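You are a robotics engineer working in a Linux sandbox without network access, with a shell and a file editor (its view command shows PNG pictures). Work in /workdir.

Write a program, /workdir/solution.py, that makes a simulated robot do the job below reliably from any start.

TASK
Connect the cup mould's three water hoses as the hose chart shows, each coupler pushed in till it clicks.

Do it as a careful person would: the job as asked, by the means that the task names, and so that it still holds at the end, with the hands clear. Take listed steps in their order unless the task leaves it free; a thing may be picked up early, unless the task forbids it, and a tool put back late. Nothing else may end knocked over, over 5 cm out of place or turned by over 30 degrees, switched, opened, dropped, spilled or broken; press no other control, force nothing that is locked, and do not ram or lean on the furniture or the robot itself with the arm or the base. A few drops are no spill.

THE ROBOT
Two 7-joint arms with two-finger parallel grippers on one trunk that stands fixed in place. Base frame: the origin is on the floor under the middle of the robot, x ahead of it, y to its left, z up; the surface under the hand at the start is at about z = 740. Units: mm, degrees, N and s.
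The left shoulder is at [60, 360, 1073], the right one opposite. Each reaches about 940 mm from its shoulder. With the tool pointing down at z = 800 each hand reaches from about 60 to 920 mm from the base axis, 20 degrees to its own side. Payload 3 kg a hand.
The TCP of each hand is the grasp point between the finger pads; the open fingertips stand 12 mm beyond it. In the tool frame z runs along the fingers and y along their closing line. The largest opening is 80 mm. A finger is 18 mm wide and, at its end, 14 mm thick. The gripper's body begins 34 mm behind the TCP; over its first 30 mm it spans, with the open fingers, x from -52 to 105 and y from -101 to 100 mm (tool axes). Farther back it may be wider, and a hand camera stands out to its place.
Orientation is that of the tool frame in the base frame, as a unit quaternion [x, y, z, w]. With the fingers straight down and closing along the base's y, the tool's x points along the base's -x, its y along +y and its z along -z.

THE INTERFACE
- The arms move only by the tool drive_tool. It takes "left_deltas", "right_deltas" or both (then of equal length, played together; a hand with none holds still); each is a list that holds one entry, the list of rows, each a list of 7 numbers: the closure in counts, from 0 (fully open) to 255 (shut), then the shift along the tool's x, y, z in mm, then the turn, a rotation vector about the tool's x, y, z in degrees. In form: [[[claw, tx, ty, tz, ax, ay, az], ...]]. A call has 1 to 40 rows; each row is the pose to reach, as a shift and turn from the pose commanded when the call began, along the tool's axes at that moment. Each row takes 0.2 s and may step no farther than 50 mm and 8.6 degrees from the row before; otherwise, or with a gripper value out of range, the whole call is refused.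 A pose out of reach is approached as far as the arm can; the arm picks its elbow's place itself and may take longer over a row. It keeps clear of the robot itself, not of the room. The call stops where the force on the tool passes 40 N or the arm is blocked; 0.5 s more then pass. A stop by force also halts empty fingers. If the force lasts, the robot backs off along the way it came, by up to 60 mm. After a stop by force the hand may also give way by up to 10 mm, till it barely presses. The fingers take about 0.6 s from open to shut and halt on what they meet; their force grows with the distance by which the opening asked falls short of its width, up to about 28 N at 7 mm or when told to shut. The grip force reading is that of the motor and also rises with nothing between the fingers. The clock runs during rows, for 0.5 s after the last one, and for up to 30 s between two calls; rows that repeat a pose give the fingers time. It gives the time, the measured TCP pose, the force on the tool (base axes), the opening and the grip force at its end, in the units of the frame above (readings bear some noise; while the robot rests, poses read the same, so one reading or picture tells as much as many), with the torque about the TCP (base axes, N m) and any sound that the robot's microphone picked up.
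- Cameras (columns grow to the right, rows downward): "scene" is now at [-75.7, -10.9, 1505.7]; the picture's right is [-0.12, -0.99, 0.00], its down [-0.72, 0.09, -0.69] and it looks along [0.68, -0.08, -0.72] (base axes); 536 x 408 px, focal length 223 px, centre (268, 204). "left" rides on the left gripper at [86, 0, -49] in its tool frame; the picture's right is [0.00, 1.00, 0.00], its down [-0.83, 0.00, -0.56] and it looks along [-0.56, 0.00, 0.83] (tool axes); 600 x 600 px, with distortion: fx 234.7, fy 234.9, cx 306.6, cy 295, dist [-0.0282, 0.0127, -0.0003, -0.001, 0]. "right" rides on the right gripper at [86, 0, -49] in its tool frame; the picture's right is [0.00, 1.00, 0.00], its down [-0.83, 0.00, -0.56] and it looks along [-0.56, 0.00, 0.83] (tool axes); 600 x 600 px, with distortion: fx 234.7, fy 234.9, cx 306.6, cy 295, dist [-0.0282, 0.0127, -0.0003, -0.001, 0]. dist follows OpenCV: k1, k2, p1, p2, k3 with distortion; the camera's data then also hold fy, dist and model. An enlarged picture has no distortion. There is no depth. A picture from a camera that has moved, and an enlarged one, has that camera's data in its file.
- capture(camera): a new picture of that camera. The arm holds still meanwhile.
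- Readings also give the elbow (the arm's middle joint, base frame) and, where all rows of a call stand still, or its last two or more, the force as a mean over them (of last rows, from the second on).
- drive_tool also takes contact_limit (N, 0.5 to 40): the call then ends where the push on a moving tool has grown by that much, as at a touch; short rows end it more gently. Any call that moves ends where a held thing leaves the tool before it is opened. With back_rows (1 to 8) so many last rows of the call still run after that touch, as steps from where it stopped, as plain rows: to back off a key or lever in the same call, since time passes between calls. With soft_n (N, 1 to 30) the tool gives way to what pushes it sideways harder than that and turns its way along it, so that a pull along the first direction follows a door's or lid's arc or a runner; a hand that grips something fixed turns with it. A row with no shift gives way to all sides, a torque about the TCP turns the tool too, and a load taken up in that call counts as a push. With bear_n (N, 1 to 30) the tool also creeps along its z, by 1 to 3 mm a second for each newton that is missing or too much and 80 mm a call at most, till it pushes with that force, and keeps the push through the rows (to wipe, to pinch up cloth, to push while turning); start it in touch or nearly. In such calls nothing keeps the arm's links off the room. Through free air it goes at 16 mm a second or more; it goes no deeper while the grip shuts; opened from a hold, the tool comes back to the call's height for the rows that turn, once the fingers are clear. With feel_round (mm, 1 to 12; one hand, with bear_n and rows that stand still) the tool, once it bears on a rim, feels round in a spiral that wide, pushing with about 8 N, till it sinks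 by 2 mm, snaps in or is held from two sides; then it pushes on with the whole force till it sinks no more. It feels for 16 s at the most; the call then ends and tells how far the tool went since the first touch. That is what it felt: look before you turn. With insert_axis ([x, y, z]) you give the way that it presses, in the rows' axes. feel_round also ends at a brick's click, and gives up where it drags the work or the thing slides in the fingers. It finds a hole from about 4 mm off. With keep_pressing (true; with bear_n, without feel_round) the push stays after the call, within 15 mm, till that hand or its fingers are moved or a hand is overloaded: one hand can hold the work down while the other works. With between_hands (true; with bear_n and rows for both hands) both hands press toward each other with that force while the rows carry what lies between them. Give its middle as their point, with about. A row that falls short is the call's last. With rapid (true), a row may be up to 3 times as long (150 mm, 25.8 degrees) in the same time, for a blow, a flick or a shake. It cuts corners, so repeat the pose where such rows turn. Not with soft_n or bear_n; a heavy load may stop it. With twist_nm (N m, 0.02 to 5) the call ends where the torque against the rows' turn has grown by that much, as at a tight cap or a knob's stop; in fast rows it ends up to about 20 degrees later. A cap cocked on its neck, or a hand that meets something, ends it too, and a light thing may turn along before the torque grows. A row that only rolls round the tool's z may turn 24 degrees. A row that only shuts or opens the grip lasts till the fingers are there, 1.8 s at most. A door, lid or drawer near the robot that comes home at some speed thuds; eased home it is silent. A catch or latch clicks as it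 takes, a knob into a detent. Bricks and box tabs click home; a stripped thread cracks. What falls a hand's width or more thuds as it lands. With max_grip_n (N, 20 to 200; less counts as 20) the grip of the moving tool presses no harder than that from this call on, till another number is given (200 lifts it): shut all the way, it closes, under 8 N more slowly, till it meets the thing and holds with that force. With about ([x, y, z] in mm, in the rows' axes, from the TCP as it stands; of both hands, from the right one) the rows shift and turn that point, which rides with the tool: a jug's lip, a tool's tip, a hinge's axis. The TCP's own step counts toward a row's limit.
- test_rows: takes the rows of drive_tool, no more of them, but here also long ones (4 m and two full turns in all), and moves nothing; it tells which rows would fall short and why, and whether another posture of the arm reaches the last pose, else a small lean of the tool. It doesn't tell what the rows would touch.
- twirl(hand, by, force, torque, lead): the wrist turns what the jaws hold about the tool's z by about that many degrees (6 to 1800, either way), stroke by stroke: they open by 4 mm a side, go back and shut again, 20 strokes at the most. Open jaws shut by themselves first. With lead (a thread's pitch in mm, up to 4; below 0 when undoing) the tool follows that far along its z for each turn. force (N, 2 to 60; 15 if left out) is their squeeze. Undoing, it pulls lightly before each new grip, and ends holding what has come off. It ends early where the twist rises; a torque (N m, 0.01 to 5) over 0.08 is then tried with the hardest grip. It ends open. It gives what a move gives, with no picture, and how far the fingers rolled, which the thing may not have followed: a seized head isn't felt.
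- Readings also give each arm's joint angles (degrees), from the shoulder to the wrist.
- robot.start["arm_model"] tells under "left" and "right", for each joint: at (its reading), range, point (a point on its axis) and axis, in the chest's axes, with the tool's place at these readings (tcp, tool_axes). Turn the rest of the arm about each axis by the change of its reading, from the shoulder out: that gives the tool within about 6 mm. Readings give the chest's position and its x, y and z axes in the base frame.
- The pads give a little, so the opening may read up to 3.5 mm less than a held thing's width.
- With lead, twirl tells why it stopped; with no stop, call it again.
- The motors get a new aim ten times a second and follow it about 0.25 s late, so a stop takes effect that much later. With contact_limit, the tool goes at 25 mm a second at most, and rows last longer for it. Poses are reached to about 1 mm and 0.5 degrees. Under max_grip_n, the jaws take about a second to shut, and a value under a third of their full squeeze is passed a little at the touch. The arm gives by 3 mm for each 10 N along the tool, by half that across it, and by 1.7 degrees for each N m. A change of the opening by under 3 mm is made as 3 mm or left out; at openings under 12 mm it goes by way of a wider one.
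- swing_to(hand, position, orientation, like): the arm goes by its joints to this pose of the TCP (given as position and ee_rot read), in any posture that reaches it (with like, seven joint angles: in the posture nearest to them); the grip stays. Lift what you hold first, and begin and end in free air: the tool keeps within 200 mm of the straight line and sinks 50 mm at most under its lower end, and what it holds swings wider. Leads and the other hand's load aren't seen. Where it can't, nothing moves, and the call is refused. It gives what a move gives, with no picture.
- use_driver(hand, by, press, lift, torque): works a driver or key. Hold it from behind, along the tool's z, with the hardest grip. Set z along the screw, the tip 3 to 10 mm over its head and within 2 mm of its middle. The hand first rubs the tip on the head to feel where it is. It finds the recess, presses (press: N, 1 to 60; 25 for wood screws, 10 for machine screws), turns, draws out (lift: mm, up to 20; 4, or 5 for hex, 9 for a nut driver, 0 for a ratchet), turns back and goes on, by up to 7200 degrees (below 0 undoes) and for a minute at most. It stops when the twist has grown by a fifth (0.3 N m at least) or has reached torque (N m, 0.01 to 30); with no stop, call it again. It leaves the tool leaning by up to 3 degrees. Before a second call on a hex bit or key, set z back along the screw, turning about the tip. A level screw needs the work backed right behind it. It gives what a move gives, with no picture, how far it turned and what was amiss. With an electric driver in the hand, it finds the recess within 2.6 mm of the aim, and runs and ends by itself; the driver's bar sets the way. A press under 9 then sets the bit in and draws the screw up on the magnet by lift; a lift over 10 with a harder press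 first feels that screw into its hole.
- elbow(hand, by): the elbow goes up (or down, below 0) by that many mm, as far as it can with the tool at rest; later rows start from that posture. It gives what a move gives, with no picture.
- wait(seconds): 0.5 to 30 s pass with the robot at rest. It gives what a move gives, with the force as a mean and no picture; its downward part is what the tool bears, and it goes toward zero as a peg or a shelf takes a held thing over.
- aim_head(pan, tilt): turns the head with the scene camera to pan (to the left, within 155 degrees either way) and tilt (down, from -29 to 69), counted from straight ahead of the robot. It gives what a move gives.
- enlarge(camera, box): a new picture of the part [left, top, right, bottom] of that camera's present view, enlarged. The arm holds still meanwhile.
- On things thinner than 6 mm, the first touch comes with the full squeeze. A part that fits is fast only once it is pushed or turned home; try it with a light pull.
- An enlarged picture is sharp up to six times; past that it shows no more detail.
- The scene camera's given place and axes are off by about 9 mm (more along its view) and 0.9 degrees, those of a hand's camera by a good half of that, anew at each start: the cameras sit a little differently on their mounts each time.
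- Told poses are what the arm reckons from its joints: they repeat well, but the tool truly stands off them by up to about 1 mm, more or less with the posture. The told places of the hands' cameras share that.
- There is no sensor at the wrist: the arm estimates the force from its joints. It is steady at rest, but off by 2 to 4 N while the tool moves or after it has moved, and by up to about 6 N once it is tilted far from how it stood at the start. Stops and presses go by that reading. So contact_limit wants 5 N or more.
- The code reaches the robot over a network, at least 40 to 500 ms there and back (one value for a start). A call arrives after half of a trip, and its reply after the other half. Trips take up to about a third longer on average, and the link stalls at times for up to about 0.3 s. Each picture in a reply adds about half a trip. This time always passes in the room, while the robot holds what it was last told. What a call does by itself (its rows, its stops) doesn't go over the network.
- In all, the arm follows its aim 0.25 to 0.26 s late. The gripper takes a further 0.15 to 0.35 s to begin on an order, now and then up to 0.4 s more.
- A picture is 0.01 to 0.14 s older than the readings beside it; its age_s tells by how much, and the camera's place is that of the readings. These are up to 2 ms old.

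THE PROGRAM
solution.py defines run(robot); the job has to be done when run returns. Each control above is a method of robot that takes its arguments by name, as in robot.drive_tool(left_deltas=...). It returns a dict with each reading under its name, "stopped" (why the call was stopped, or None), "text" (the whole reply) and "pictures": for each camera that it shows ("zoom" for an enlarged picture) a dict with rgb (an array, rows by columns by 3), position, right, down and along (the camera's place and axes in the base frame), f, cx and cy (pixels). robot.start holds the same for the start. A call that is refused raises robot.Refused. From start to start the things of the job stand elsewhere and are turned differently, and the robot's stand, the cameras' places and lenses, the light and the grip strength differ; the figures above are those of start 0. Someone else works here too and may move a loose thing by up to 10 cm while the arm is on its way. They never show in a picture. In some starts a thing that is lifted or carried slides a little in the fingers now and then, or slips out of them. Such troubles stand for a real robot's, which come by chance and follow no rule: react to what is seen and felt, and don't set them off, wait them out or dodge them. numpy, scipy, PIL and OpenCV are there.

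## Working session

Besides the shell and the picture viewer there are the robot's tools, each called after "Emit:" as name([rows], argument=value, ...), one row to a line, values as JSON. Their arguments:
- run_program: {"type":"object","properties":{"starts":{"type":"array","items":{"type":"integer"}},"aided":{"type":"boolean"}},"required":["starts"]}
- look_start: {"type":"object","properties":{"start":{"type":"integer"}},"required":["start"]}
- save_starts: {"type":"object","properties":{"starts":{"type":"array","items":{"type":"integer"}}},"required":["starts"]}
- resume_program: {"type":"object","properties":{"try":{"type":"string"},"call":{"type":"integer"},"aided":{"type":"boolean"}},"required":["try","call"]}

Start 0 reads:
t: 0.0
left_position: [527.4, 122.7, 1051.8]
left_ee_rot: [0.0, 1.0, 0.0, 0.0]
left_force: [0.0, 0.0, 0.0]
left_torque: [0.0, 0.0, 0.0]
left_opening: 80.0
left_grasp_force: 0.0
left_joint angles: [20.8, -2.8, 6.1, 124.8, 0.3, 58.0, 26.7]
left_elbow: [118.9, 327.9, 1393.0]
right_position: [580.5, -361.4, 1079.3]
right_ee_rot: [-0.001, 1.0, 0.0, 0.001]
right_force: [0.0, 0.0, 0.0]
right_torque: [0.0, 0.0, 0.0]
right_opening: 80.0
right_grasp_force: 0.0
right_joint angles: [-0.4, -5.0, 0.2, 123.2, 0.0, 61.7, -0.3]
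right_elbow: [115.0, -359.9, 1395.1]
chest position: [0.0, 0.1, 1073.0]
chest axes: [[1.0, 0.0004, 0.0], [-0.0004, 1.0, 0.0], [0.0, 0.0, 1.0]]
head pan, tilt: [-7.0, 46.5]
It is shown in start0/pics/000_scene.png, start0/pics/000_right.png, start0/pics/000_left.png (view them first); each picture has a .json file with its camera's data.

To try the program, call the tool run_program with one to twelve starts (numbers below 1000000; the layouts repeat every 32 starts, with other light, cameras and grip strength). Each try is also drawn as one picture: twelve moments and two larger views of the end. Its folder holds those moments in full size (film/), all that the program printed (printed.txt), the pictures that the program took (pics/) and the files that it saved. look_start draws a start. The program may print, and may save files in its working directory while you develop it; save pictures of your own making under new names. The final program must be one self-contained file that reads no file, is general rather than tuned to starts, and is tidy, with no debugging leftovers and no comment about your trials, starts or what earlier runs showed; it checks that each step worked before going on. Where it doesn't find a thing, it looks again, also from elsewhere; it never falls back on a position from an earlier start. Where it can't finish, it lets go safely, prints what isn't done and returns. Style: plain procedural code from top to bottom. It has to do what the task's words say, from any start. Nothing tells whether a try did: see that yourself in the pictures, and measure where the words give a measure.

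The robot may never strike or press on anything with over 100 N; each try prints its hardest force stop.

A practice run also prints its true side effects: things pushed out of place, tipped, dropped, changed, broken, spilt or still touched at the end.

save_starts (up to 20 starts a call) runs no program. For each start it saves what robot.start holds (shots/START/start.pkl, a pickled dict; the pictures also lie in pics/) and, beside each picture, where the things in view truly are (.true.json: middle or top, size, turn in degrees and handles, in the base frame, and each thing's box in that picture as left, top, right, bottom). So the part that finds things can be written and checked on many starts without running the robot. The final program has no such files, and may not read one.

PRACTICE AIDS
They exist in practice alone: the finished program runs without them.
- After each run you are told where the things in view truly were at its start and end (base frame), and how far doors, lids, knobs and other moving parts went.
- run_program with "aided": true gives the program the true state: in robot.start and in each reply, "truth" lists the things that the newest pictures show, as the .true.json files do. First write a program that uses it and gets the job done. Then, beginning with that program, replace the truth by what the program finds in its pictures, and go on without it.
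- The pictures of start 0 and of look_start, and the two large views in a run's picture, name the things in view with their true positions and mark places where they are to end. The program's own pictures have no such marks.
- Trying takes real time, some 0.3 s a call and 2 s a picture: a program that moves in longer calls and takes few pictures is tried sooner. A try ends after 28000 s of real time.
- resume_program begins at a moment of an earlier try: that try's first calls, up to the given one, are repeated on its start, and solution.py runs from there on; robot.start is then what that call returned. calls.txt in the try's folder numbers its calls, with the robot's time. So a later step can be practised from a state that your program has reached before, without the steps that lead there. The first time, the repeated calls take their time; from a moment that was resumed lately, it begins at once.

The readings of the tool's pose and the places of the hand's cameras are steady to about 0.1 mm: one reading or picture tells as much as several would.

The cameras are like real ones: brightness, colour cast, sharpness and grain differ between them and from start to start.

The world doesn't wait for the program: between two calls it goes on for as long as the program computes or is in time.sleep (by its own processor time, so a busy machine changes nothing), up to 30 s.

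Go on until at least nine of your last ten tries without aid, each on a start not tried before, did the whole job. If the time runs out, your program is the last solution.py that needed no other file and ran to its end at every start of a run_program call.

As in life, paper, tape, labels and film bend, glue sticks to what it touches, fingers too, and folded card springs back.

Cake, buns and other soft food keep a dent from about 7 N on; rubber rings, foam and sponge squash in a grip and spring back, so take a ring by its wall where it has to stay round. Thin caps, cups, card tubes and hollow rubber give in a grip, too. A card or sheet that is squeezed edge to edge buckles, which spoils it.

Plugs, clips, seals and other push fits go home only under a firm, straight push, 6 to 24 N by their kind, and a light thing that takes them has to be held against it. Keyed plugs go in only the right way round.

```bash
cd /workdir; ls -laR . | head -50; cat start0/pics/*.json; nproc; free -g; python3 -c "import cv2, scipy, numpy; print(cv2.__version__, scipy.__version__, numpy.__version__)"
```

```text
.:
total 16
drwxr-xr-x  4 agent agent 4096 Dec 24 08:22 .
drwxr-xr-x 22 root  root  4096 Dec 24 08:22 ..
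drwxr-xr-x  2 agent agent 4096 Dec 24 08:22 pics
drwxr-xr-x  3 agent agent 4096 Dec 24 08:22 start0

./pics:
total 8
drwxr-xr-x 2 agent agent 4096 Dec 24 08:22 .
drwxr-xr-x 4 agent agent 4096 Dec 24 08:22 ..

./start0:
total 12
drwxr-xr-x 3 agent agent 4096 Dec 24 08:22 .
drwxr-xr-x 4 agent agent 4096 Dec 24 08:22 ..
drwxr-xr-x 2 agent agent 4096 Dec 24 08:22 pics

./start0/pics:
total 1236
drwxr-xr-x 2 agent agent   4096 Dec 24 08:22 .
drwxr-xr-x 3 agent agent   4096 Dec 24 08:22 ..
-rw-r--r-- 1 agent agent    273 Jan  1  1970 000_left.json
-rw-r--r-- 1 agent agent 489068 Jan  1  1970 000_left.png
-rw-r--r-- 1 agent agent    269 Jan  1  1970 000_right.json
-rw-r--r-- 1 agent agent 402547 Jan  1  1970 000_right.png
-rw-r--r-- 1 agent agent    197 Jan  1  1970 000_scene.json
-rw-r--r-- 1 agent agent 344817 Jan  1  1970 000_scene.png
{"position": [441.3, 123.3, 1100.7], "right": [0.0003, 1.0, 0.0001], "down": [0.8265, -0.0003, 0.5628], "along": [0.5628, -0.0001, -0.8265], "f": 234.7, "cx": 306.6, "cy": 295.0, "fy": 234.9, "dist": [-0.0282, 0.0127, -0.0003, -0.001, 0], "model": "radial", "age_s": 0.099}{"position": [494.2, -361.6, 1128.5], "right": [-0.001, 1.0, 0.0], "down": [0.8262, 0.0008, 0.5633], "along": [0.5633, 0.0006, -0.8262], "f": 234.7, "cx": 306.6, "cy": 295.0, "fy": 234.9, "dist": [-0.0282, 0.0127, -0.0003, -0.001, 0], "model": "radial", "age_s": 0.098}{"position": [-75.7, -10.9, 1505.7], "right": [-0.1216, -0.9926, 0.0], "down": [-0.7195, 0.0882, -0.6889], "along": [0.6838, -0.0838, -0.7249], "f": 223.1, "cx": 268.0, "cy": 204.0, "age_s": 0.107}2
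               total        used        free      shared  buff/cache   available
Mem:               3           0           3           0           0           3
Swap:              0           0           0
4.12.0 1.16.1 2.3.5
```

View /workdir/start0/pics/000_scene.png

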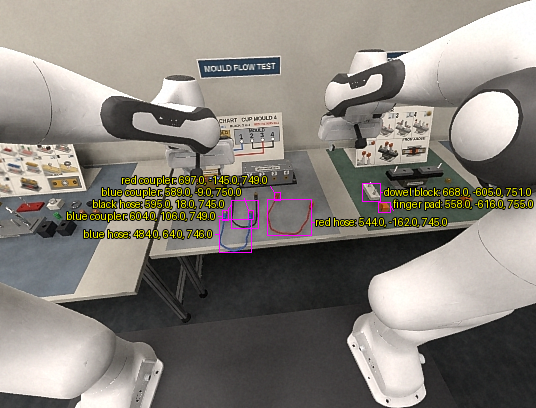

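View /workdir/start0/pics/000_right.png

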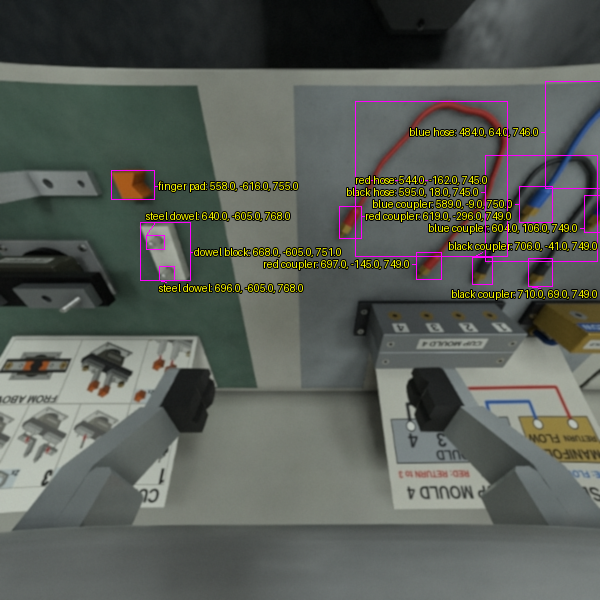

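View /workdir/start0/pics/000_left.png

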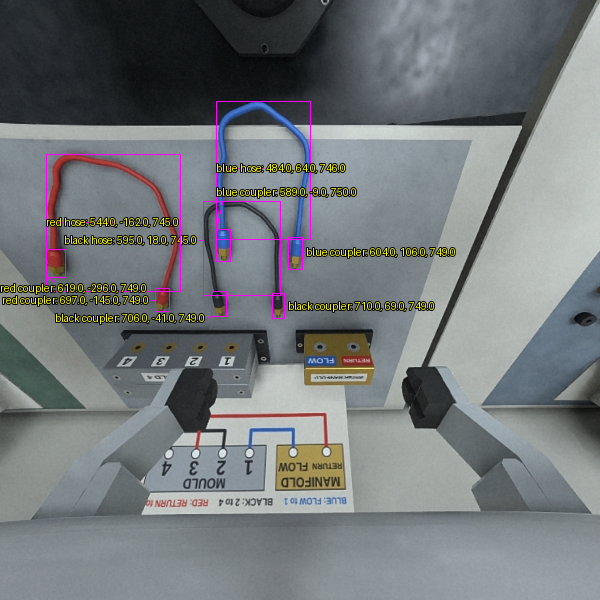

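Emit:
save_starts(starts=[0,1,2,3,4,5,6,7,8,9,10,11,12,13,14,15])

```text
shots/0: start.pkl, pics/000_scene.true.json, pics/000_right.true.json, pics/000_left.true.json
shots/1: start.pkl, pics/000_scene.true.json, pics/000_right.true.json, pics/000_left.true.json
shots/2: start.pkl, pics/000_scene.true.json, pics/000_right.true.json, pics/000_left.true.json
shots/3: start.pkl, pics/000_scene.true.json, pics/000_right.true.json, pics/000_left.true.json
shots/4: start.pkl, pics/000_scene.true.json, pics/000_right.true.json, pics/000_left.true.json
shots/5: start.pkl, pics/000_scene.true.json, pics/000_right.true.json, pics/000_left.true.json
shots/6: start.pkl, pics/000_scene.true.json, pics/000_right.true.json, pics/000_left.true.json
shots/7: start.pkl, pics/000_scene.true.json, pics/000_right.true.json, pics/000_left.true.json
shots/8: start.pkl, pics/000_scene.true.json, pics/000_right.true.json, pics/000_left.true.json
shots/9: start.pkl, pics/000_scene.true.json, pics/000_right.true.json, pics/000_left.true.json
shots/10: start.pkl, pics/000_scene.true.json, pics/000_right.true.json, pics/000_left.true.json
shots/11: start.pkl, pics/000_scene.true.json, pics/000_right.true.json, pics/000_left.true.json
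shots/12: start.pkl, pics/000_scene.true.json, pics/000_right.true.json, pics/000_left.true.json
shots/13: start.pkl, pics/000_scene.true.json, pics/000_right.true.json, pics/000_left.true.json
shots/14: start.pkl, pics/000_scene.true.json, pics/000_right.true.json, pics/000_left.true.json
shots/15: start.pkl, pics/000_scene.true.json, pics/000_right.true.json, pics/000_left.true.json
```

Emit:
look_start(start=1)

```text
t: 0.0
left_position: [571.1, 274.5, 1044.9]
left_ee_rot: [-0.001, 1.0, 0.0, 0.0]
left_force: [0.0, 0.0, 0.0]
left_torque: [0.0, 0.0, 0.0]
left_opening: 80.1
left_grasp_force: 0.0
left_joint angles: [3.9, -3.4, 5.6, 126.6, 0.4, 56.7, 9.3]
left_elbow: [122.0, 347.9, 1393.0]
right_position: [536.4, -191.5, 1069.9]
right_ee_rot: [-0.001, 1.0, 0.0, 0.0]
right_force: [0.0, 0.0, 0.0]
right_torque: [0.0, 0.0, 0.0]
right_opening: 80.1
right_grasp_force: 0.1
right_joint angles: [13.5, -7.1, 5.8, 126.9, 0.8, 60.1, 18.8]
right_elbow: [99.9, -341.8, 1397.0]
chest position: [0.1, -0.0, 1073.1]
chest axes: [[1.0, 0.0004, 0.0], [-0.0004, 1.0, 0.0], [0.0, 0.0, 1.0]]
head pan, tilt: [1.6, 48.9]
pictures: runs/002_start1/pics/000_scene.png, runs/002_start1/pics/000_right.png, runs/002_start1/pics/000_left.png
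```

Emit:
save_starts(starts=[16,17,18,19,20,21,22,23,24,25,26,27,28,29,30,31])

```text
shots/16: start.pkl, pics/000_scene.true.json, pics/000_right.true.json, pics/000_left.true.json
shots/17: start.pkl, pics/000_scene.true.json, pics/000_right.true.json, pics/000_left.true.json
shots/18: start.pkl, pics/000_scene.true.json, pics/000_right.true.json, pics/000_left.true.json
shots/19: start.pkl, pics/000_scene.true.json, pics/000_right.true.json, pics/000_left.true.json
shots/20: start.pkl, pics/000_scene.true.json, pics/000_right.true.json, pics/000_left.true.json
shots/21: start.pkl, pics/000_scene.true.json, pics/000_right.true.json, pics/000_left.true.json
shots/22: start.pkl, pics/000_scene.true.json, pics/000_right.true.json, pics/000_left.true.json
shots/23: start.pkl, pics/000_scene.true.json, pics/000_right.true.json, pics/000_left.true.json
shots/24: start.pkl, pics/000_scene.true.json, pics/000_right.true.json, pics/000_left.true.json
shots/25: start.pkl, pics/000_scene.true.json, pics/000_right.true.json, pics/000_left.true.json
shots/26: start.pkl, pics/000_scene.true.json, pics/000_right.true.json, pics/000_left.true.json
shots/27: start.pkl, pics/000_scene.true.json, pics/000_right.true.json, pics/000_left.true.json
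shots/28: start.pkl, pics/000_scene.true.json, pics/000_right.true.json, pics/000_left.true.json
shots/29: start.pkl, pics/000_scene.true.json, pics/000_right.true.json, pics/000_left.true.json
shots/30: start.pkl, pics/000_scene.true.json, pics/000_right.true.json, pics/000_left.true.json
shots/31: start.pkl, pics/000_scene.true.json, pics/000_right.true.json, pics/000_left.true.json
```

```bash
cd /workdir; ls shots/0 shots/0/pics; for c in scene left right; do python3 -m json.tool --compact shots/0/pics/000_$c.true.json; done; python3 -c "
import pickle
s=pickle.load(open('shots/0/start.pkl','rb'))
for k,v in s.items():
    if k=='pictures':
        for c,p in v.items(): print(c,{a:(b.shape if a=='rgb' else b) for a,b in p.items()})
    else: print(k,':',v)
"
```

```text
shots/0:
pics
start.pkl

shots/0/pics:
000_left.json
000_left.png
000_left.true.json
000_right.json
000_right.png
000_right.true.json
000_scene.json
000_scene.png
000_scene.true.json
{"time_s":0.0,"things":[{"name":"blue hose","centre":[484.0,64.0,746.0],"corners":[[429.0,23.0,746.0],[565.0,-5.0,752.0],[580.0,109.0,749.0],[451.0,121.0,744.0]],"top_z":753.0,"box":[219,219,251,252]},{"name":"blue coupler","centre":[604.0,106.0,749.0],"size":[18.0,21.0,53.0],"yaw":-7.0,"tilt":90,"foot_top_z":[740.0,758.0],"box":[222,210,228,220]},{"name":"blue coupler","centre":[589.0,-9.0,750.0],"size":[18.0,21.0,53.0],"yaw":176.0,"tilt":86,"foot_top_z":[739.0,761.0],"box":[248,210,253,219]},{"name":"black hose","centre":[595.0,18.0,745.0],"corners":[[538.0,-22.0,744.0],[682.0,-40.0,749.0],[686.0,70.0,749.0],[545.0,57.0,744.0]],"top_z":749.0,"box":[231,200,258,228]},{"name":"black coupler","centre":[710.0,69.0,749.0],"size":[18.0,21.0,53.0],"yaw":-2.0,"tilt":90,"foot_top_z":[740.0,758.0]},{"name":"black coupler","centre":[706.0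,-41.0,749.0],"size":[18.0,21.0,53.0],"yaw":-1.0,"tilt":90,"foot_top_z":[740.0,758.0]},{"name":"red hose","centre":[544.0,-162.0,745.0],"corners":[[469.0,-197.0,744.0],[597.0,-285.0,749.0],[675.0,-133.0,749.0],[512.0,-89.0,744.0]],"top_z":749.0,"box":[267,199,311,235]},{"name":"red coupler","centre":[697.0,-145.0,749.0],"size":[18.0,21.0,53.0],"yaw":-22.0,"tilt":90,"foot_top_z":[740.0,758.0],"box":[274,192,280,200]},{"name":"red coupler","centre":[619.0,-296.0,749.0],"size":[18.0,21.0,53.0],"yaw":-41.0,"tilt":90,"foot_top_z":[740.0,758.0]},{"name":"steel dowel","centre":[640.0,-605.0,768.0],"size":[12.0,12.0,44.0],"yaw":-90.0,"tilt":0,"foot_top_z":[746.0,790.0]},{"name":"steel dowel","centre":[696.0,-605.0,768.0],"size":[12.0,12.0,44.0],"yaw":-90.0,"tilt":0,"foot_top_z":[746.0,790.0]},{"name":"finger pad","centre":[558.0,-616.0,755.0],"size":[30.0,34.0,30.0],"yaw":-90.0,"tilt":0,"foot_top_z":[740.0,770.0],"box":[378,202,390,212]},{"name":"dowel block","centre":[668.0,-605.0,751.0],"size":[44.0,100.0,22.0],"yaw":-90.0,"tilt":0,"foot_top_z":[740.0,762.0],"box":[362,183,380,201]}]}
{"time_s":0.0,"things":[{"name":"blue hose","centre":[484.0,64.0,746.0],"corners":[[429.0,23.0,746.0],[565.0,-5.0,752.0],[580.0,109.0,749.0],[451.0,121.0,744.0]],"top_z":753.0,"box":[216,101,310,239]},{"name":"blue coupler","centre":[604.0,106.0,749.0],"size":[18.0,21.0,53.0],"yaw":-7.0,"tilt":90,"foot_top_z":[740.0,758.0],"box":[288,237,302,269]},{"name":"blue coupler","centre":[589.0,-9.0,750.0],"size":[18.0,21.0,53.0],"yaw":176.0,"tilt":86,"foot_top_z":[739.0,761.0],"box":[216,229,230,261]},{"name":"black hose","centre":[595.0,18.0,745.0],"corners":[[538.0,-22.0,744.0],[682.0,-40.0,749.0],[686.0,70.0,749.0],[545.0,57.0,744.0]],"top_z":749.0,"box":[203,201,280,295]},{"name":"black coupler","centre":[710.0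,69.0,749.0],"size":[18.0,21.0,53.0],"yaw":-2.0,"tilt":90,"foot_top_z":[740.0,758.0],"box":[272,293,284,318]},{"name":"black coupler","centre":[706.0,-41.0,749.0],"size":[18.0,21.0,53.0],"yaw":-1.0,"tilt":90,"foot_top_z":[740.0,758.0],"box":[211,291,226,316]},{"name":"red hose","centre":[544.0,-162.0,745.0],"corners":[[469.0,-197.0,744.0],[597.0,-285.0,749.0],[675.0,-133.0,749.0],[512.0,-89.0,744.0]],"top_z":749.0,"box":[46,154,180,291]},{"name":"red coupler","centre":[697.0,-145.0,749.0],"size":[18.0,21.0,53.0],"yaw":-22.0,"tilt":90,"foot_top_z":[740.0,758.0],"box":[155,288,169,311]},{"name":"red coupler","centre":[619.0,-296.0,749.0],"size":[18.0,21.0,53.0],"yaw":-41.0,"tilt":90,"foot_top_z":[740.0,758.0],"box":[46,249,65,277]},{"name":"steel dowel","centre":[640.0,-605.0,768.0],"size":[12.0,12.0,44.0],"yaw":-90.0,"tilt":0,"foot_top_z":[746.0,790.0]},{"name":"steel dowel","centre":[696.0,-605.0,768.0],"size":[12.0,12.0,44.0],"yaw":-90.0,"tilt":0,"foot_top_z":[746.0,790.0]},{"name":"finger pad","centre":[558.0,-616.0,755.0],"size":[30.0,34.0,30.0],"yaw":-90.0,"tilt":0,"foot_top_z":[740.0,770.0]},{"name":"dowel block","centre":[668.0,-605.0,751.0],"size":[44.0,100.0,22.0],"yaw":-90.0,"tilt":0,"foot_top_z":[740.0,762.0]}]}
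{"time_s":0.0,"things":[{"name":"blue hose","centre":[484.0,64.0,746.0],"corners":[[429.0,23.0,746.0],[565.0,-5.0,752.0],[580.0,109.0,749.0],[451.0,121.0,744.0]],"top_z":753.0,"box":[545,81,618,188]},{"name":"blue coupler","centre":[604.0,106.0,749.0],"size":[18.0,21.0,53.0],"yaw":-7.0,"tilt":90,"foot_top_z":[740.0,758.0],"box":[584,195,613,232]},{"name":"blue coupler","centre":[589.0,-9.0,750.0],"size":[18.0,21.0,53.0],"yaw":176.0,"tilt":86,"foot_top_z":[739.0,761.0],"box":[519,186,552,222]},{"name":"black hose","centre":[595.0,18.0,745.0],"corners":[[538.0,-22.0,744.0],[682.0,-40.0,749.0],[686.0,70.0,749.0],[545.0,57.0,744.0]],"top_z":749.0,"box":[485,155,597,261]},{"name":"black coupler","centre":[710.0,69.0,749.0],"size":[18.0,21.0,53.0],"yaw":-2.0,"tilt":90,"foot_top_z":[740.0,758.0],"box":[528,258,552,286]},{"name":"black coupler","centre":[706.0,-41.0,749.0],"size":[18.0,21.0,53.0],"yaw":-1.0,"tilt":90,"foot_top_z":[740.0,758.0],"box":[472,257,492,284]},{"name":"red hose","centre":[544.0,-162.0,745.0],"corners":[[469.0,-197.0,744.0],[597.0,-285.0,749.0],[675.0,-133.0,749.0],[512.0,-89.0,744.0]],"top_z":749.0,"box":[355,101,507,256]},{"name":"red coupler","centre":[697.0,-145.0,749.0],"size":[18.0,21.0,53.0],"yaw":-22.0,"tilt":90,"foot_top_z":[740.0,758.0],"box":[416,252,441,279]},{"name":"red coupler","centre":[619.0,-296.0,749.0],"size":[18.0,21.0,53.0],"yaw":-41.0,"tilt":90,"foot_top_z":[740.0,758.0],"box":[339,206,361,238]},{"name":"steel dowel","centre":[640.0,-605.0,768.0],"size":[12.0,12.0,44.0],"yaw":-90.0,"tilt":0,"foot_top_z":[746.0,790.0],"box":[146,235,164,249]},{"name":"steel dowel","centre":[696.0,-605.0,768.0],"size":[12.0,12.0,44.0],"yaw":-90.0,"tilt":0,"foot_top_z":[746.0,790.0],"box":[159,266,174,280]},{"name":"finger pad","centre":[558.0,-616.0,755.0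],"size":[30.0,34.0,30.0],"yaw":-90.0,"tilt":0,"foot_top_z":[740.0,770.0],"box":[111,170,154,199]},{"name":"dowel block","centre":[668.0,-605.0,751.0],"size":[44.0,100.0,22.0],"yaw":-90.0,"tilt":0,"foot_top_z":[740.0,762.0],"box":[140,222,190,280]}]}
stopped : None
text : t: 0.0
left_position: [527.4, 122.7, 1051.8]
left_ee_rot: [0.0, 1.0, 0.0, 0.0]
left_force: [0.0, 0.0, 0.0]
left_torque: [0.0, 0.0, 0.0]
left_opening: 80.0
left_grasp_force: 0.0
left_joint angles: [20.8, -2.8, 6.1, 124.8, 0.3, 58.0, 26.7]
left_elbow: [118.9, 327.9, 1393.0]
right_position: [580.5, -361.4, 1079.3]
right_ee_rot: [-0.001, 1.0, 0.0, 0.001]
right_force: [0.0, 0.0, 0.0]
right_torque: [0.0, 0.0, 0.0]
right_opening: 80.0
right_grasp_force: 0.0
right_joint angles: [-0.4, -5.0, 0.2, 123.2, 0.0, 61.7, -0.3]
right_elbow: [115.0, -359.9, 1395.1]
chest position: [0.0, 0.1, 1073.0]
chest axes: [[1.0, 0.0004, 0.0], [-0.0004, 1.0, 0.0], [0.0, 0.0, 1.0]]
head pan, tilt: [-7.0, 46.5]
t : 0.0
left_position : [527.4, 122.7, 1051.8]
left_ee_rot : [0.0, 1.0, 0.0, 0.0]
left_force : [0.0, 0.0, 0.0]
left_torque : [0.0, 0.0, 0.0]
left_opening : 80.0
left_grasp_force : 0.0
left_joint angles : [20.8, -2.8, 6.1, 124.8, 0.3, 58.0, 26.7]
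left_elbow : [118.9, 327.9, 1393.0]
right_position : [580.5, -361.4, 1079.3]
right_ee_rot : [-0.001, 1.0, 0.0, 0.001]
right_force : [0.0, 0.0, 0.0]
right_torque : [0.0, 0.0, 0.0]
right_opening : 80.0
right_grasp_force : 0.0
right_joint angles : [-0.4, -5.0, 0.2, 123.2, 0.0, 61.7, -0.3]
right_elbow : [115.0, -359.9, 1395.1]
chest position : [0.0, 0.1, 1073.0]
chest axes : [[1.0, 0.0004, 0.0], [-0.0004, 1.0, 0.0], [0.0, 0.0, 1.0]]
head pan, tilt : [-7.0, 46.5]
scene {'position': array([ -75.7,  -10.9, 1505.7]), 'right': array([-0.1216, -0.9926,  0.    ]), 'down': array([-0.7195,  0.0882, -0.6889]), 'along': array([ 0.6838, -0.0838, -0.7249]), 'f': 223.1, 'cx': 268.0, 'cy': 204.0, 'age_s': 0.107, 'rgb': (408, 536, 3)}
right {'position': array([ 494.2, -361.6, 1128.5]), 'right': array([-0.001,  1.   ,  0.   ]), 'down': array([8.262e-01, 8.000e-04, 5.633e-01]), 'along': array([ 5.633e-01,  6.000e-04, -8.262e-01]), 'f': 234.7, 'cx': 306.6, 'cy': 295.0, 'fy': 234.9, 'dist': array([-0.0282,  0.0127, -0.0003, -0.001 ,  0.    ]), 'model': 'radial', 'age_s': 0.098, 'rgb': (600, 600, 3)}
left {'position': array([ 441.3,  123.3, 1100.7]), 'right': array([3.e-04, 1.e+00, 1.e-04]), 'down': array([ 8.265e-01, -3.000e-04,  5.628e-01]), 'along': array([ 5.628e-01, -1.000e-04, -8.265e-01]), 'f': 234.7, 'cx': 306.6, 'cy': 295.0, 'fy': 234.9, 'dist': array([-0.0282,  0.0127, -0.0003, -0.001 ,  0.    ]), 'model': 'radial', 'age_s': 0.099, 'rgb': (600, 600, 3)}
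arm_model : {'left': {'at': [20.79, -2.8, 6.08, 124.81, 0.35, 57.95, 26.67], 'range': [[-164.0, 164.0], [-99.0, 99.0], [-164.0, 164.0], [6.0, 174.0], [-164.0, 164.0], [-33.0, 179.0], [-209.0, 119.0]], 'point': [[60.0, 360.0, 0.0], [60.0, 360.0, 0.0], [45.6, 365.5, 315.6], [119.1, 328.2, 319.6], [448.9, 162.0, 185.9], [448.9, 162.0, 185.9], [527.5, 122.5, 78.9]], 'axis': [[0.0, 0.0, -1.0], [0.355, 0.9349, 0.0], [0.0456, -0.0173, -0.9988], [0.4518, 0.8921, 0.0052], [-0.7575, 0.3806, 0.5304], [0.449, 0.8936, 0.0], [-0.0003, 0.0001, 1.0]], 'slides': [False, False, False, False, False, False, False], 'tcp': [527.6, 122.5, -21.1], 'tool_axes': [[-1.0, 0.0001, -0.0003], [0.0001, 1.0, -0.0001], [0.0003, -0.0001, -1.0]]}, 'right': {'at': [-0.42, -4.98, 0.24, 123.2, -0.01, 61.71, -0.25], 'range': [[-164.0, 164.0], [-99.0, 99.0], [-164.0, 164.0], [6.0, 174.0], [-164.0, 164.0], [-33.0, 179.0], [-209.0, 119.0]], 'point': [[60.0, -360.0, 0.0], [60.0, -360.0, 0.0], [32.6, -359.8, 314.8], [114.8, -360.1, 322.0], [492.1, -361.3, 213.1], [492.1, -361.3, 213.1], [580.2, -361.6, 106.2]], 'axis': [[0.0, 0.0, 1.0], [0.0073, 1.0, 0.0], [-0.0868, 0.0006, 0.9962], [0.0031, 1.0, -0.0004], [0.8811, -0.0029, -0.4729], [0.003, 1.0, -0.0005], [0.0011, -0.0005, -1.0]], 'slides': [False, False, False, False, False, False, False], 'tcp': [580.3, -361.6, 6.2], 'tool_axes': [[-1.0, -0.0014, -0.0011], [-0.0014, 1.0, -0.0005], [0.0011, -0.0005, -1.0]]}}
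```

```bash
cd /workdir; mkdir -p dev v; cat > dev/mont.py <<'E'
import pickle,numpy as np,cv2,sys
def load(i): return pickle.load(open(f'/workdir/shots/{i}/start.pkl','rb'))
for g in range(2):
    ims=[]
    for i in range(g*16,g*16+16):
        s=load(i); im=s['pictures']['scene']['rgb'][90:300,140:400].copy()
        im=cv2.resize(im,None,fx=1.8,fy=1.8,interpolation=cv2.INTER_CUBIC)
        cv2.putText(im,str(i),(5,20),0,0.7,(255,255,0),2)
        ims.append(im)
    M=np.vstack([np.hstack(ims[r*4:r*4+4]) for r in range(4)])
    cv2.imwrite(f'v/scene{g}.png',M[:,:,::-1])
E
python3 dev/mont.py; python3 - <<'E'
import json,pickle
for i in range(32):
    T={}
    for c in ['scene','left','right']:
        for t in json.load(open(f'/workdir/shots/{i}/pics/000_{c}.true.json'))['things']:
            T[(t['name'],tuple(t['centre']))]=t
    s=pickle.load(open(f'/workdir/shots/{i}/start.pkl','rb'))
    print(i,' '.join(f"{k[0][:3]}({k[1][0]:.0f},{k[1][1]:.0f},{k[1][2]:.0f};{t['yaw']:.0f})" for k,t in T.items() if 'coupler' in k[0]), s['head pan, tilt'])
E
```

```text
0 blu(604,106,749;-7) blu(589,-9,750;176) bla(710,69,749;-2) bla(706,-41,749;-1) red(697,-145,749;-22) red(619,-296,749;-41) [-7.0, 46.5]
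1 blu(646,263,749;-17) blu(613,159,749;-19) bla(617,102,750;-121) bla(623,133,749;-144) red(652,-92,749;-33) red(561,-234,749;-32) [1.6, 48.9]
2 blu(626,235,749;-6) blu(614,126,749;-8) bla(657,51,749;-12) bla(634,-57,749;-11) red(731,-116,749;5) red(732,-287,749;-14) [-3.7, 45.4]
3 blu(635,315,749;15) blu(662,208,749;12) bla(621,154,749;17) bla(652,49,749;18) red(725,-79,749;44) red(831,-212,749;25) [-2.4, 45.4]
4 blu(683,394,749;-6) blu(671,284,749;-8) bla(637,159,749;-27) bla(587,61,749;-26) red(561,-27,749;26) red(622,-186,749;7) [11.0, 50.5]
5 blu(663,159,749;-29) blu(609,63,749;-31) bla(587,-39,749;7) bla(601,-148,749;8) red(630,-318,749;38) red(722,-461,749;19) [-12.9, 44.6]
6 blu(603,299,749;13) blu(626,191,749;10) bla(627,-5,749;-9) bla(643,-103,749;-30) red(656,-62,749;7) red(670,-231,749;-8) [6.6, 48.1]
7 blu(718,227,749;-17) blu(685,122,749;-19) bla(730,-17,749;-23) bla(688,-119,749;-21) red(682,-210,749;24) red(738,-371,749;5) [-8.4, 44.8]
8 blu(652,213,749;7) blu(666,104,749;5) bla(661,157,749;24) bla(671,55,749;24) red(662,-1,749;-3) red(640,-170,749;-9) [3.4, 46.1]
9 blu(680,278,749;-32) blu(620,185,749;-35) bla(661,99,749;2) bla(665,-11,749;3) red(664,-80,749;12) red(684,-249,749;-7) [4.9, 46.2]
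10 blu(579,199,749;-5) blu(568,89,749;-8) bla(648,70,749;16) bla(677,-36,749;18) red(594,-161,749;-39) red(564,-259,749;-29) [4.0, 48.5]
11 blu(669,219,749;-18) blu(633,115,749;-21) bla(606,50,749;6) bla(617,-60,749;7) red(593,-161,749;30) red(665,-315,749;11) [-7.2, 46.4]
12 blu(515,71,749;28) blu(529,-83,757;-19) bla(594,-107,749;-95) bla(557,-195,750;166) red(655,-183,749;-24) red(586,-338,749;-24) [-3.7, 49.4]
13 blu(634,155,749;-17) blu(595,52,749;-28) bla(686,27,749;6) bla(697,-57,749;20) red(709,-152,749;-18) red(670,-314,749;-26) [1.6, 46.5]
14 blu(651,294,749;-2) blu(645,184,749;-5) bla(535,0,749;17) bla(568,-104,749;13) red(648,-113,749;8) red(666,-282,749;-5) [-1.1, 47.6]
15 blu(540,175,749;19) blu(574,71,749;16) bla(630,-128,749;0) bla(632,-238,749;2) red(629,-177,749;56) red(606,-346,749;31) [-0.3, 48.6]
16 blu(634,215,749;-25) blu(566,81,750;168) bla(677,105,749;-16) bla(652,-2,749;-11) red(640,-101,749;10) red(656,-270,749;-9) [-5.1, 47.0]
17 blu(575,156,749;12) blu(609,56,749;-15) bla(630,101,751;125) bla(544,-20,750;133) red(612,-111,749;29) red(681,-267,749;10) [-1.0, 46.8]
18 blu(579,186,749;-34) blu(569,81,750;-150) bla(649,97,749;-9) bla(637,-13,749;-7) red(607,-59,749;4) red(604,-229,749;-15) [1.4, 48.7]
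19 blu(553,319,749;-19) blu(518,215,749;-24) bla(630,215,749;-10) bla(622,105,749;-5) red(520,-57,749;38) red(613,-199,749;19) [9.2, 51.6]
20 blu(628,9,750;-170) blu(654,-65,750;-158) bla(680,-40,749;-24) bla(641,-144,749;-24) red(624,-266,749;15) red(654,-434,749;-4) [-17.2, 45.7]
21 blu(604,288,749;-24) blu(559,188,749;-26) bla(629,89,749;-36) bla(565,0,749;-34) red(632,-57,749;22) red(683,-220,749;3) [8.3, 48.3]
22 blu(559,80,749;-2) blu(556,-30,749;-3) bla(502,-179,749;149) bla(417,-315,749;-141) red(665,-224,749;-30) red(638,-393,749;-11) [-5.3, 48.2]
23 blu(560,201,749;-31) blu(585,123,750;-122) bla(680,145,749;3) bla(685,35,749;1) red(705,-20,749;-12) red(645,-176,749;-18) [1.5, 46.1]
24 blu(706,280,749;0) blu(704,170,749;-3) bla(663,54,749;-22) bla(622,-48,749;-21) red(690,-115,749;-12) red(644,-279,749;-23) [4.8, 46.7]
25 blu(593,211,749;26) blu(648,118,749;40) bla(631,43,750;156) bla(591,-59,749;-23) red(630,-116,749;19) red(672,-281,749;0) [-4.5, 45.9]
26 blu(682,318,749;-18) blu(647,214,749;-21) bla(708,154,749;-16) bla(678,49,749;-15) red(702,-14,749;-10) red(659,-178,749;-29) [11.0, 51.1]
27 blu(565,61,749;-36) blu(578,-77,750;-149) bla(670,-10,749;2) bla(684,-119,749;9) red(638,-164,749;11) red(658,-333,749;-5) [-4.0, 48.2]
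28 blu(601,117,749;-31) blu(602,17,750;-160) bla(672,18,749;-18) bla(638,-87,749;-17) red(632,-199,749;-16) red(571,-357,749;-35) [-12.7, 47.8]
29 blu(674,283,749;-19) blu(637,179,749;-21) bla(599,120,749;1) bla(601,10,749;2) red(662,-162,749;40) red(759,-302,749;21) [-5.3, 47.3]
30 blu(677,183,749;2) blu(680,73,749;0) bla(628,-47,749;27) bla(680,-145,749;30) red(633,-205,750;159) red(633,-368,749;1) [-10.6, 44.7]
31 blu(532,260,749;10) blu(550,156,749;11) bla(683,108,749;-13) bla(657,1,749;-13) red(616,-68,749;10) red(632,-237,749;-8) [-1.1, 48.7]
```

View /workdir/v/scene0.png

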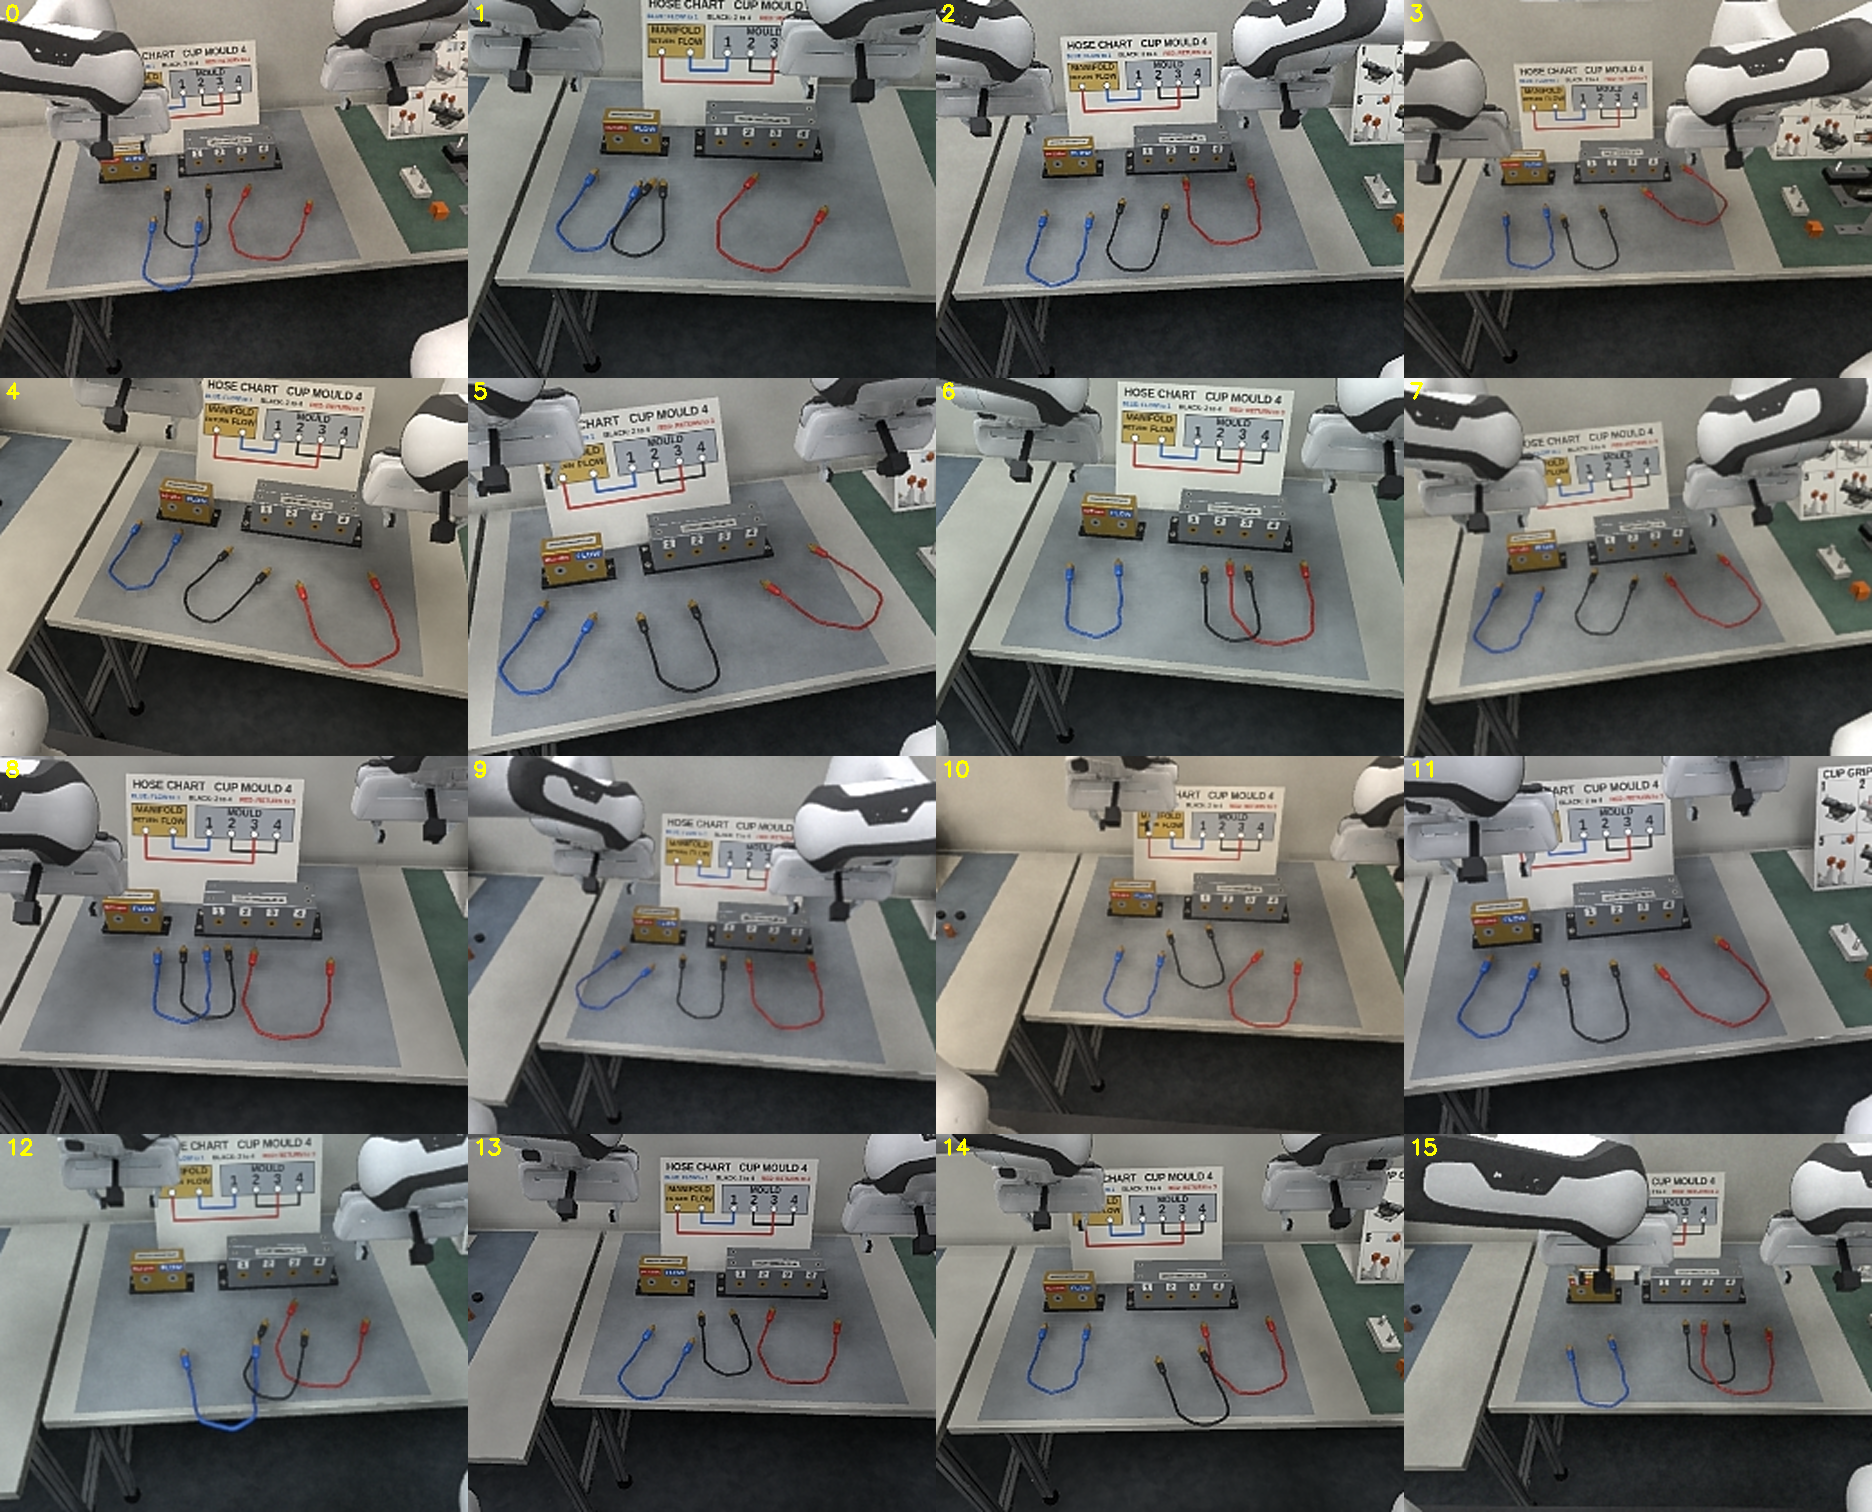

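View /workdir/v/scene1.png

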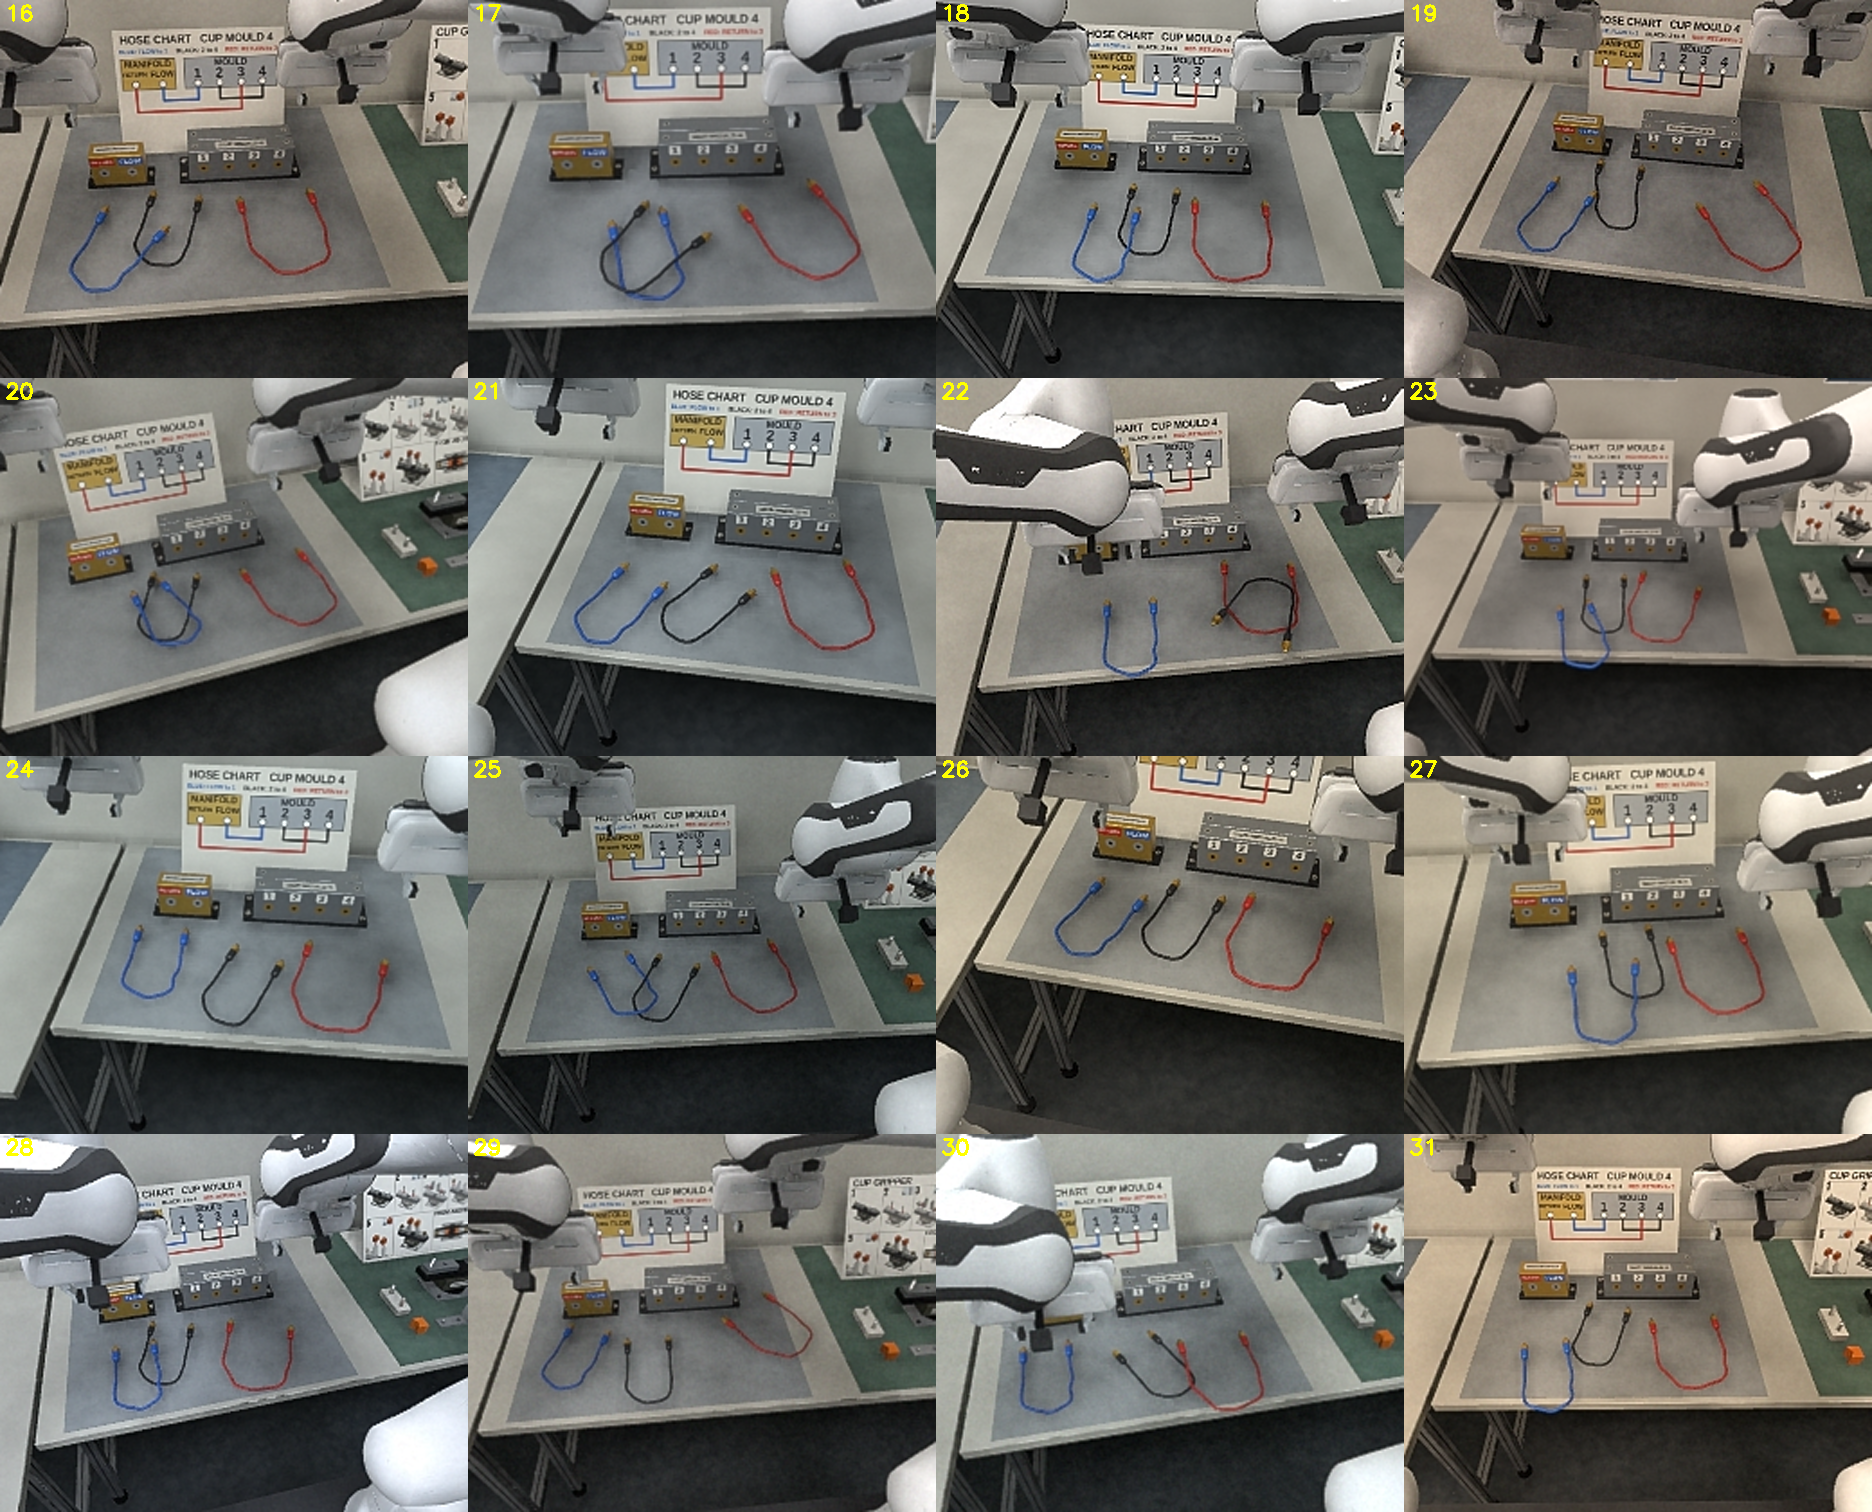

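```bash
cd /workdir; cat > dev/lib0.py <<'E'
import numpy as np, pickle, cv2
from scipy.spatial.transform import Rotation as Rot
S={}
def note(r):
    S['r']=r
    return r
def pose(h):
    r=S['r']; return np.array(r[h+'_position'],float), Rot.from_quat(r[h+'_ee_rot']).as_matrix()
def tool(yaw=0,pitch=0):
    # pitch>0: fingers lean forward
    return Rot.from_euler('z',yaw,degrees=True).as_matrix()@Rot.from_euler('y',-pitch,degrees=True).as_matrix()@np.diag([-1.,1,-1])
def rows_to(h,p,R,claw,step=40,astep=8,n=None):
    p0,R0=pose(h)
    d=R0.T@(np.array(p,float)-p0); rv=Rot.from_matrix(R0.T@R).as_rotvec(degrees=True)
    n=n or int(max(1,np.ceil(np.linalg.norm(d)/step),np.ceil(np.linalg.norm(rv)/astep)))
    return [[claw]+[float(v) for v in np.r_[d,rv]*(i+1)/n] for i in range(n)]
def go(robot,h,p,R,claw=0,step=40,astep=8,**kw):
    r=note(robot.drive_tool(**{h+'_deltas':[rows_to(h,p,R,claw,step,astep)]},**kw))
    print('go',h,np.round(p,1),'->',r[h+'_position'],r[h+'_force'],r[h+'_opening'],r['stopped'])
    return r
def save(name,pic):
    pickle.dump(dict(pic=pic,r={k:v for k,v in S['r'].items() if k!='pictures'}),open(name+'.pkl','wb'))
E
cat dev/lib0.py > solution.py; cat >> solution.py <<'E'
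def run(robot):
    note(robot.start)
    r=go(robot,'left',[650,130,900],tool(0,20)); print(r['text']); print(r.keys(), r['pictures'].keys())
    r=robot.capture(camera='left'); print(r['text']); print(r.keys()); save('a',r['pictures']['left'])
    r=go(robot,'left',[700,150,830],tool(0,30))
    r=robot.capture(camera='left'); save('b',r['pictures']['left'])
    r=robot.enlarge(camera='left',box=[200,180,420,400]); print(r['text']); print({k:(v if k!='rgb' else v.shape) for k,v in r['pictures']['zoom'].items()}); save('bz',r['pictures']['zoom'])
    r=go(robot,'left',[700,-110,830],tool(0,30))
    r=robot.capture(camera='left'); save('c',r['pictures']['left'])
    r=robot.enlarge(camera='left',box=[120,120,480,480]); save('cz',r['pictures']['zoom'])
    r=go(robot,'left',[600,106,800],tool(0,0))
    r=robot.capture(camera='left'); save('d',r['pictures']['left'])
    r=robot.enlarge(camera='left',box=[220,230,400,410]); save('dz',r['pictures']['zoom'])
    r=go(robot,'left',[600,106,800],tool(-80,0))
    r=robot.enlarge(camera='left',box=[220,230,400,410]); save('ez',r['pictures']['zoom'])
    r=go(robot,'left',[600,50,900],tool(0,0))
    r=go(robot,'right',[600,-200,950],tool(90,45))
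    r=robot.capture(camera='right'); save('f',r['pictures']['right'])
    r=robot.enlarge(camera='right',box=[150,100,450,400]); save('fz',r['pictures']['zoom'])
    r=go(robot,'left',[450,450,1050],tool(0,0))
    r=go(robot,'right',[450,-500,1050],tool(0,0))
    r=robot.enlarge(camera='scene',box=[190,100,350,260]); save('gz',r['pictures']['zoom'])
    r=robot.enlarge(camera='scene',box=[190,150,350,230]); save('hz',r['pictures']['zoom']);print({k:(v if k!='rgb' else v.shape) for k,v in r['pictures']['zoom'].items()})
E
```

```text
(no output)
```

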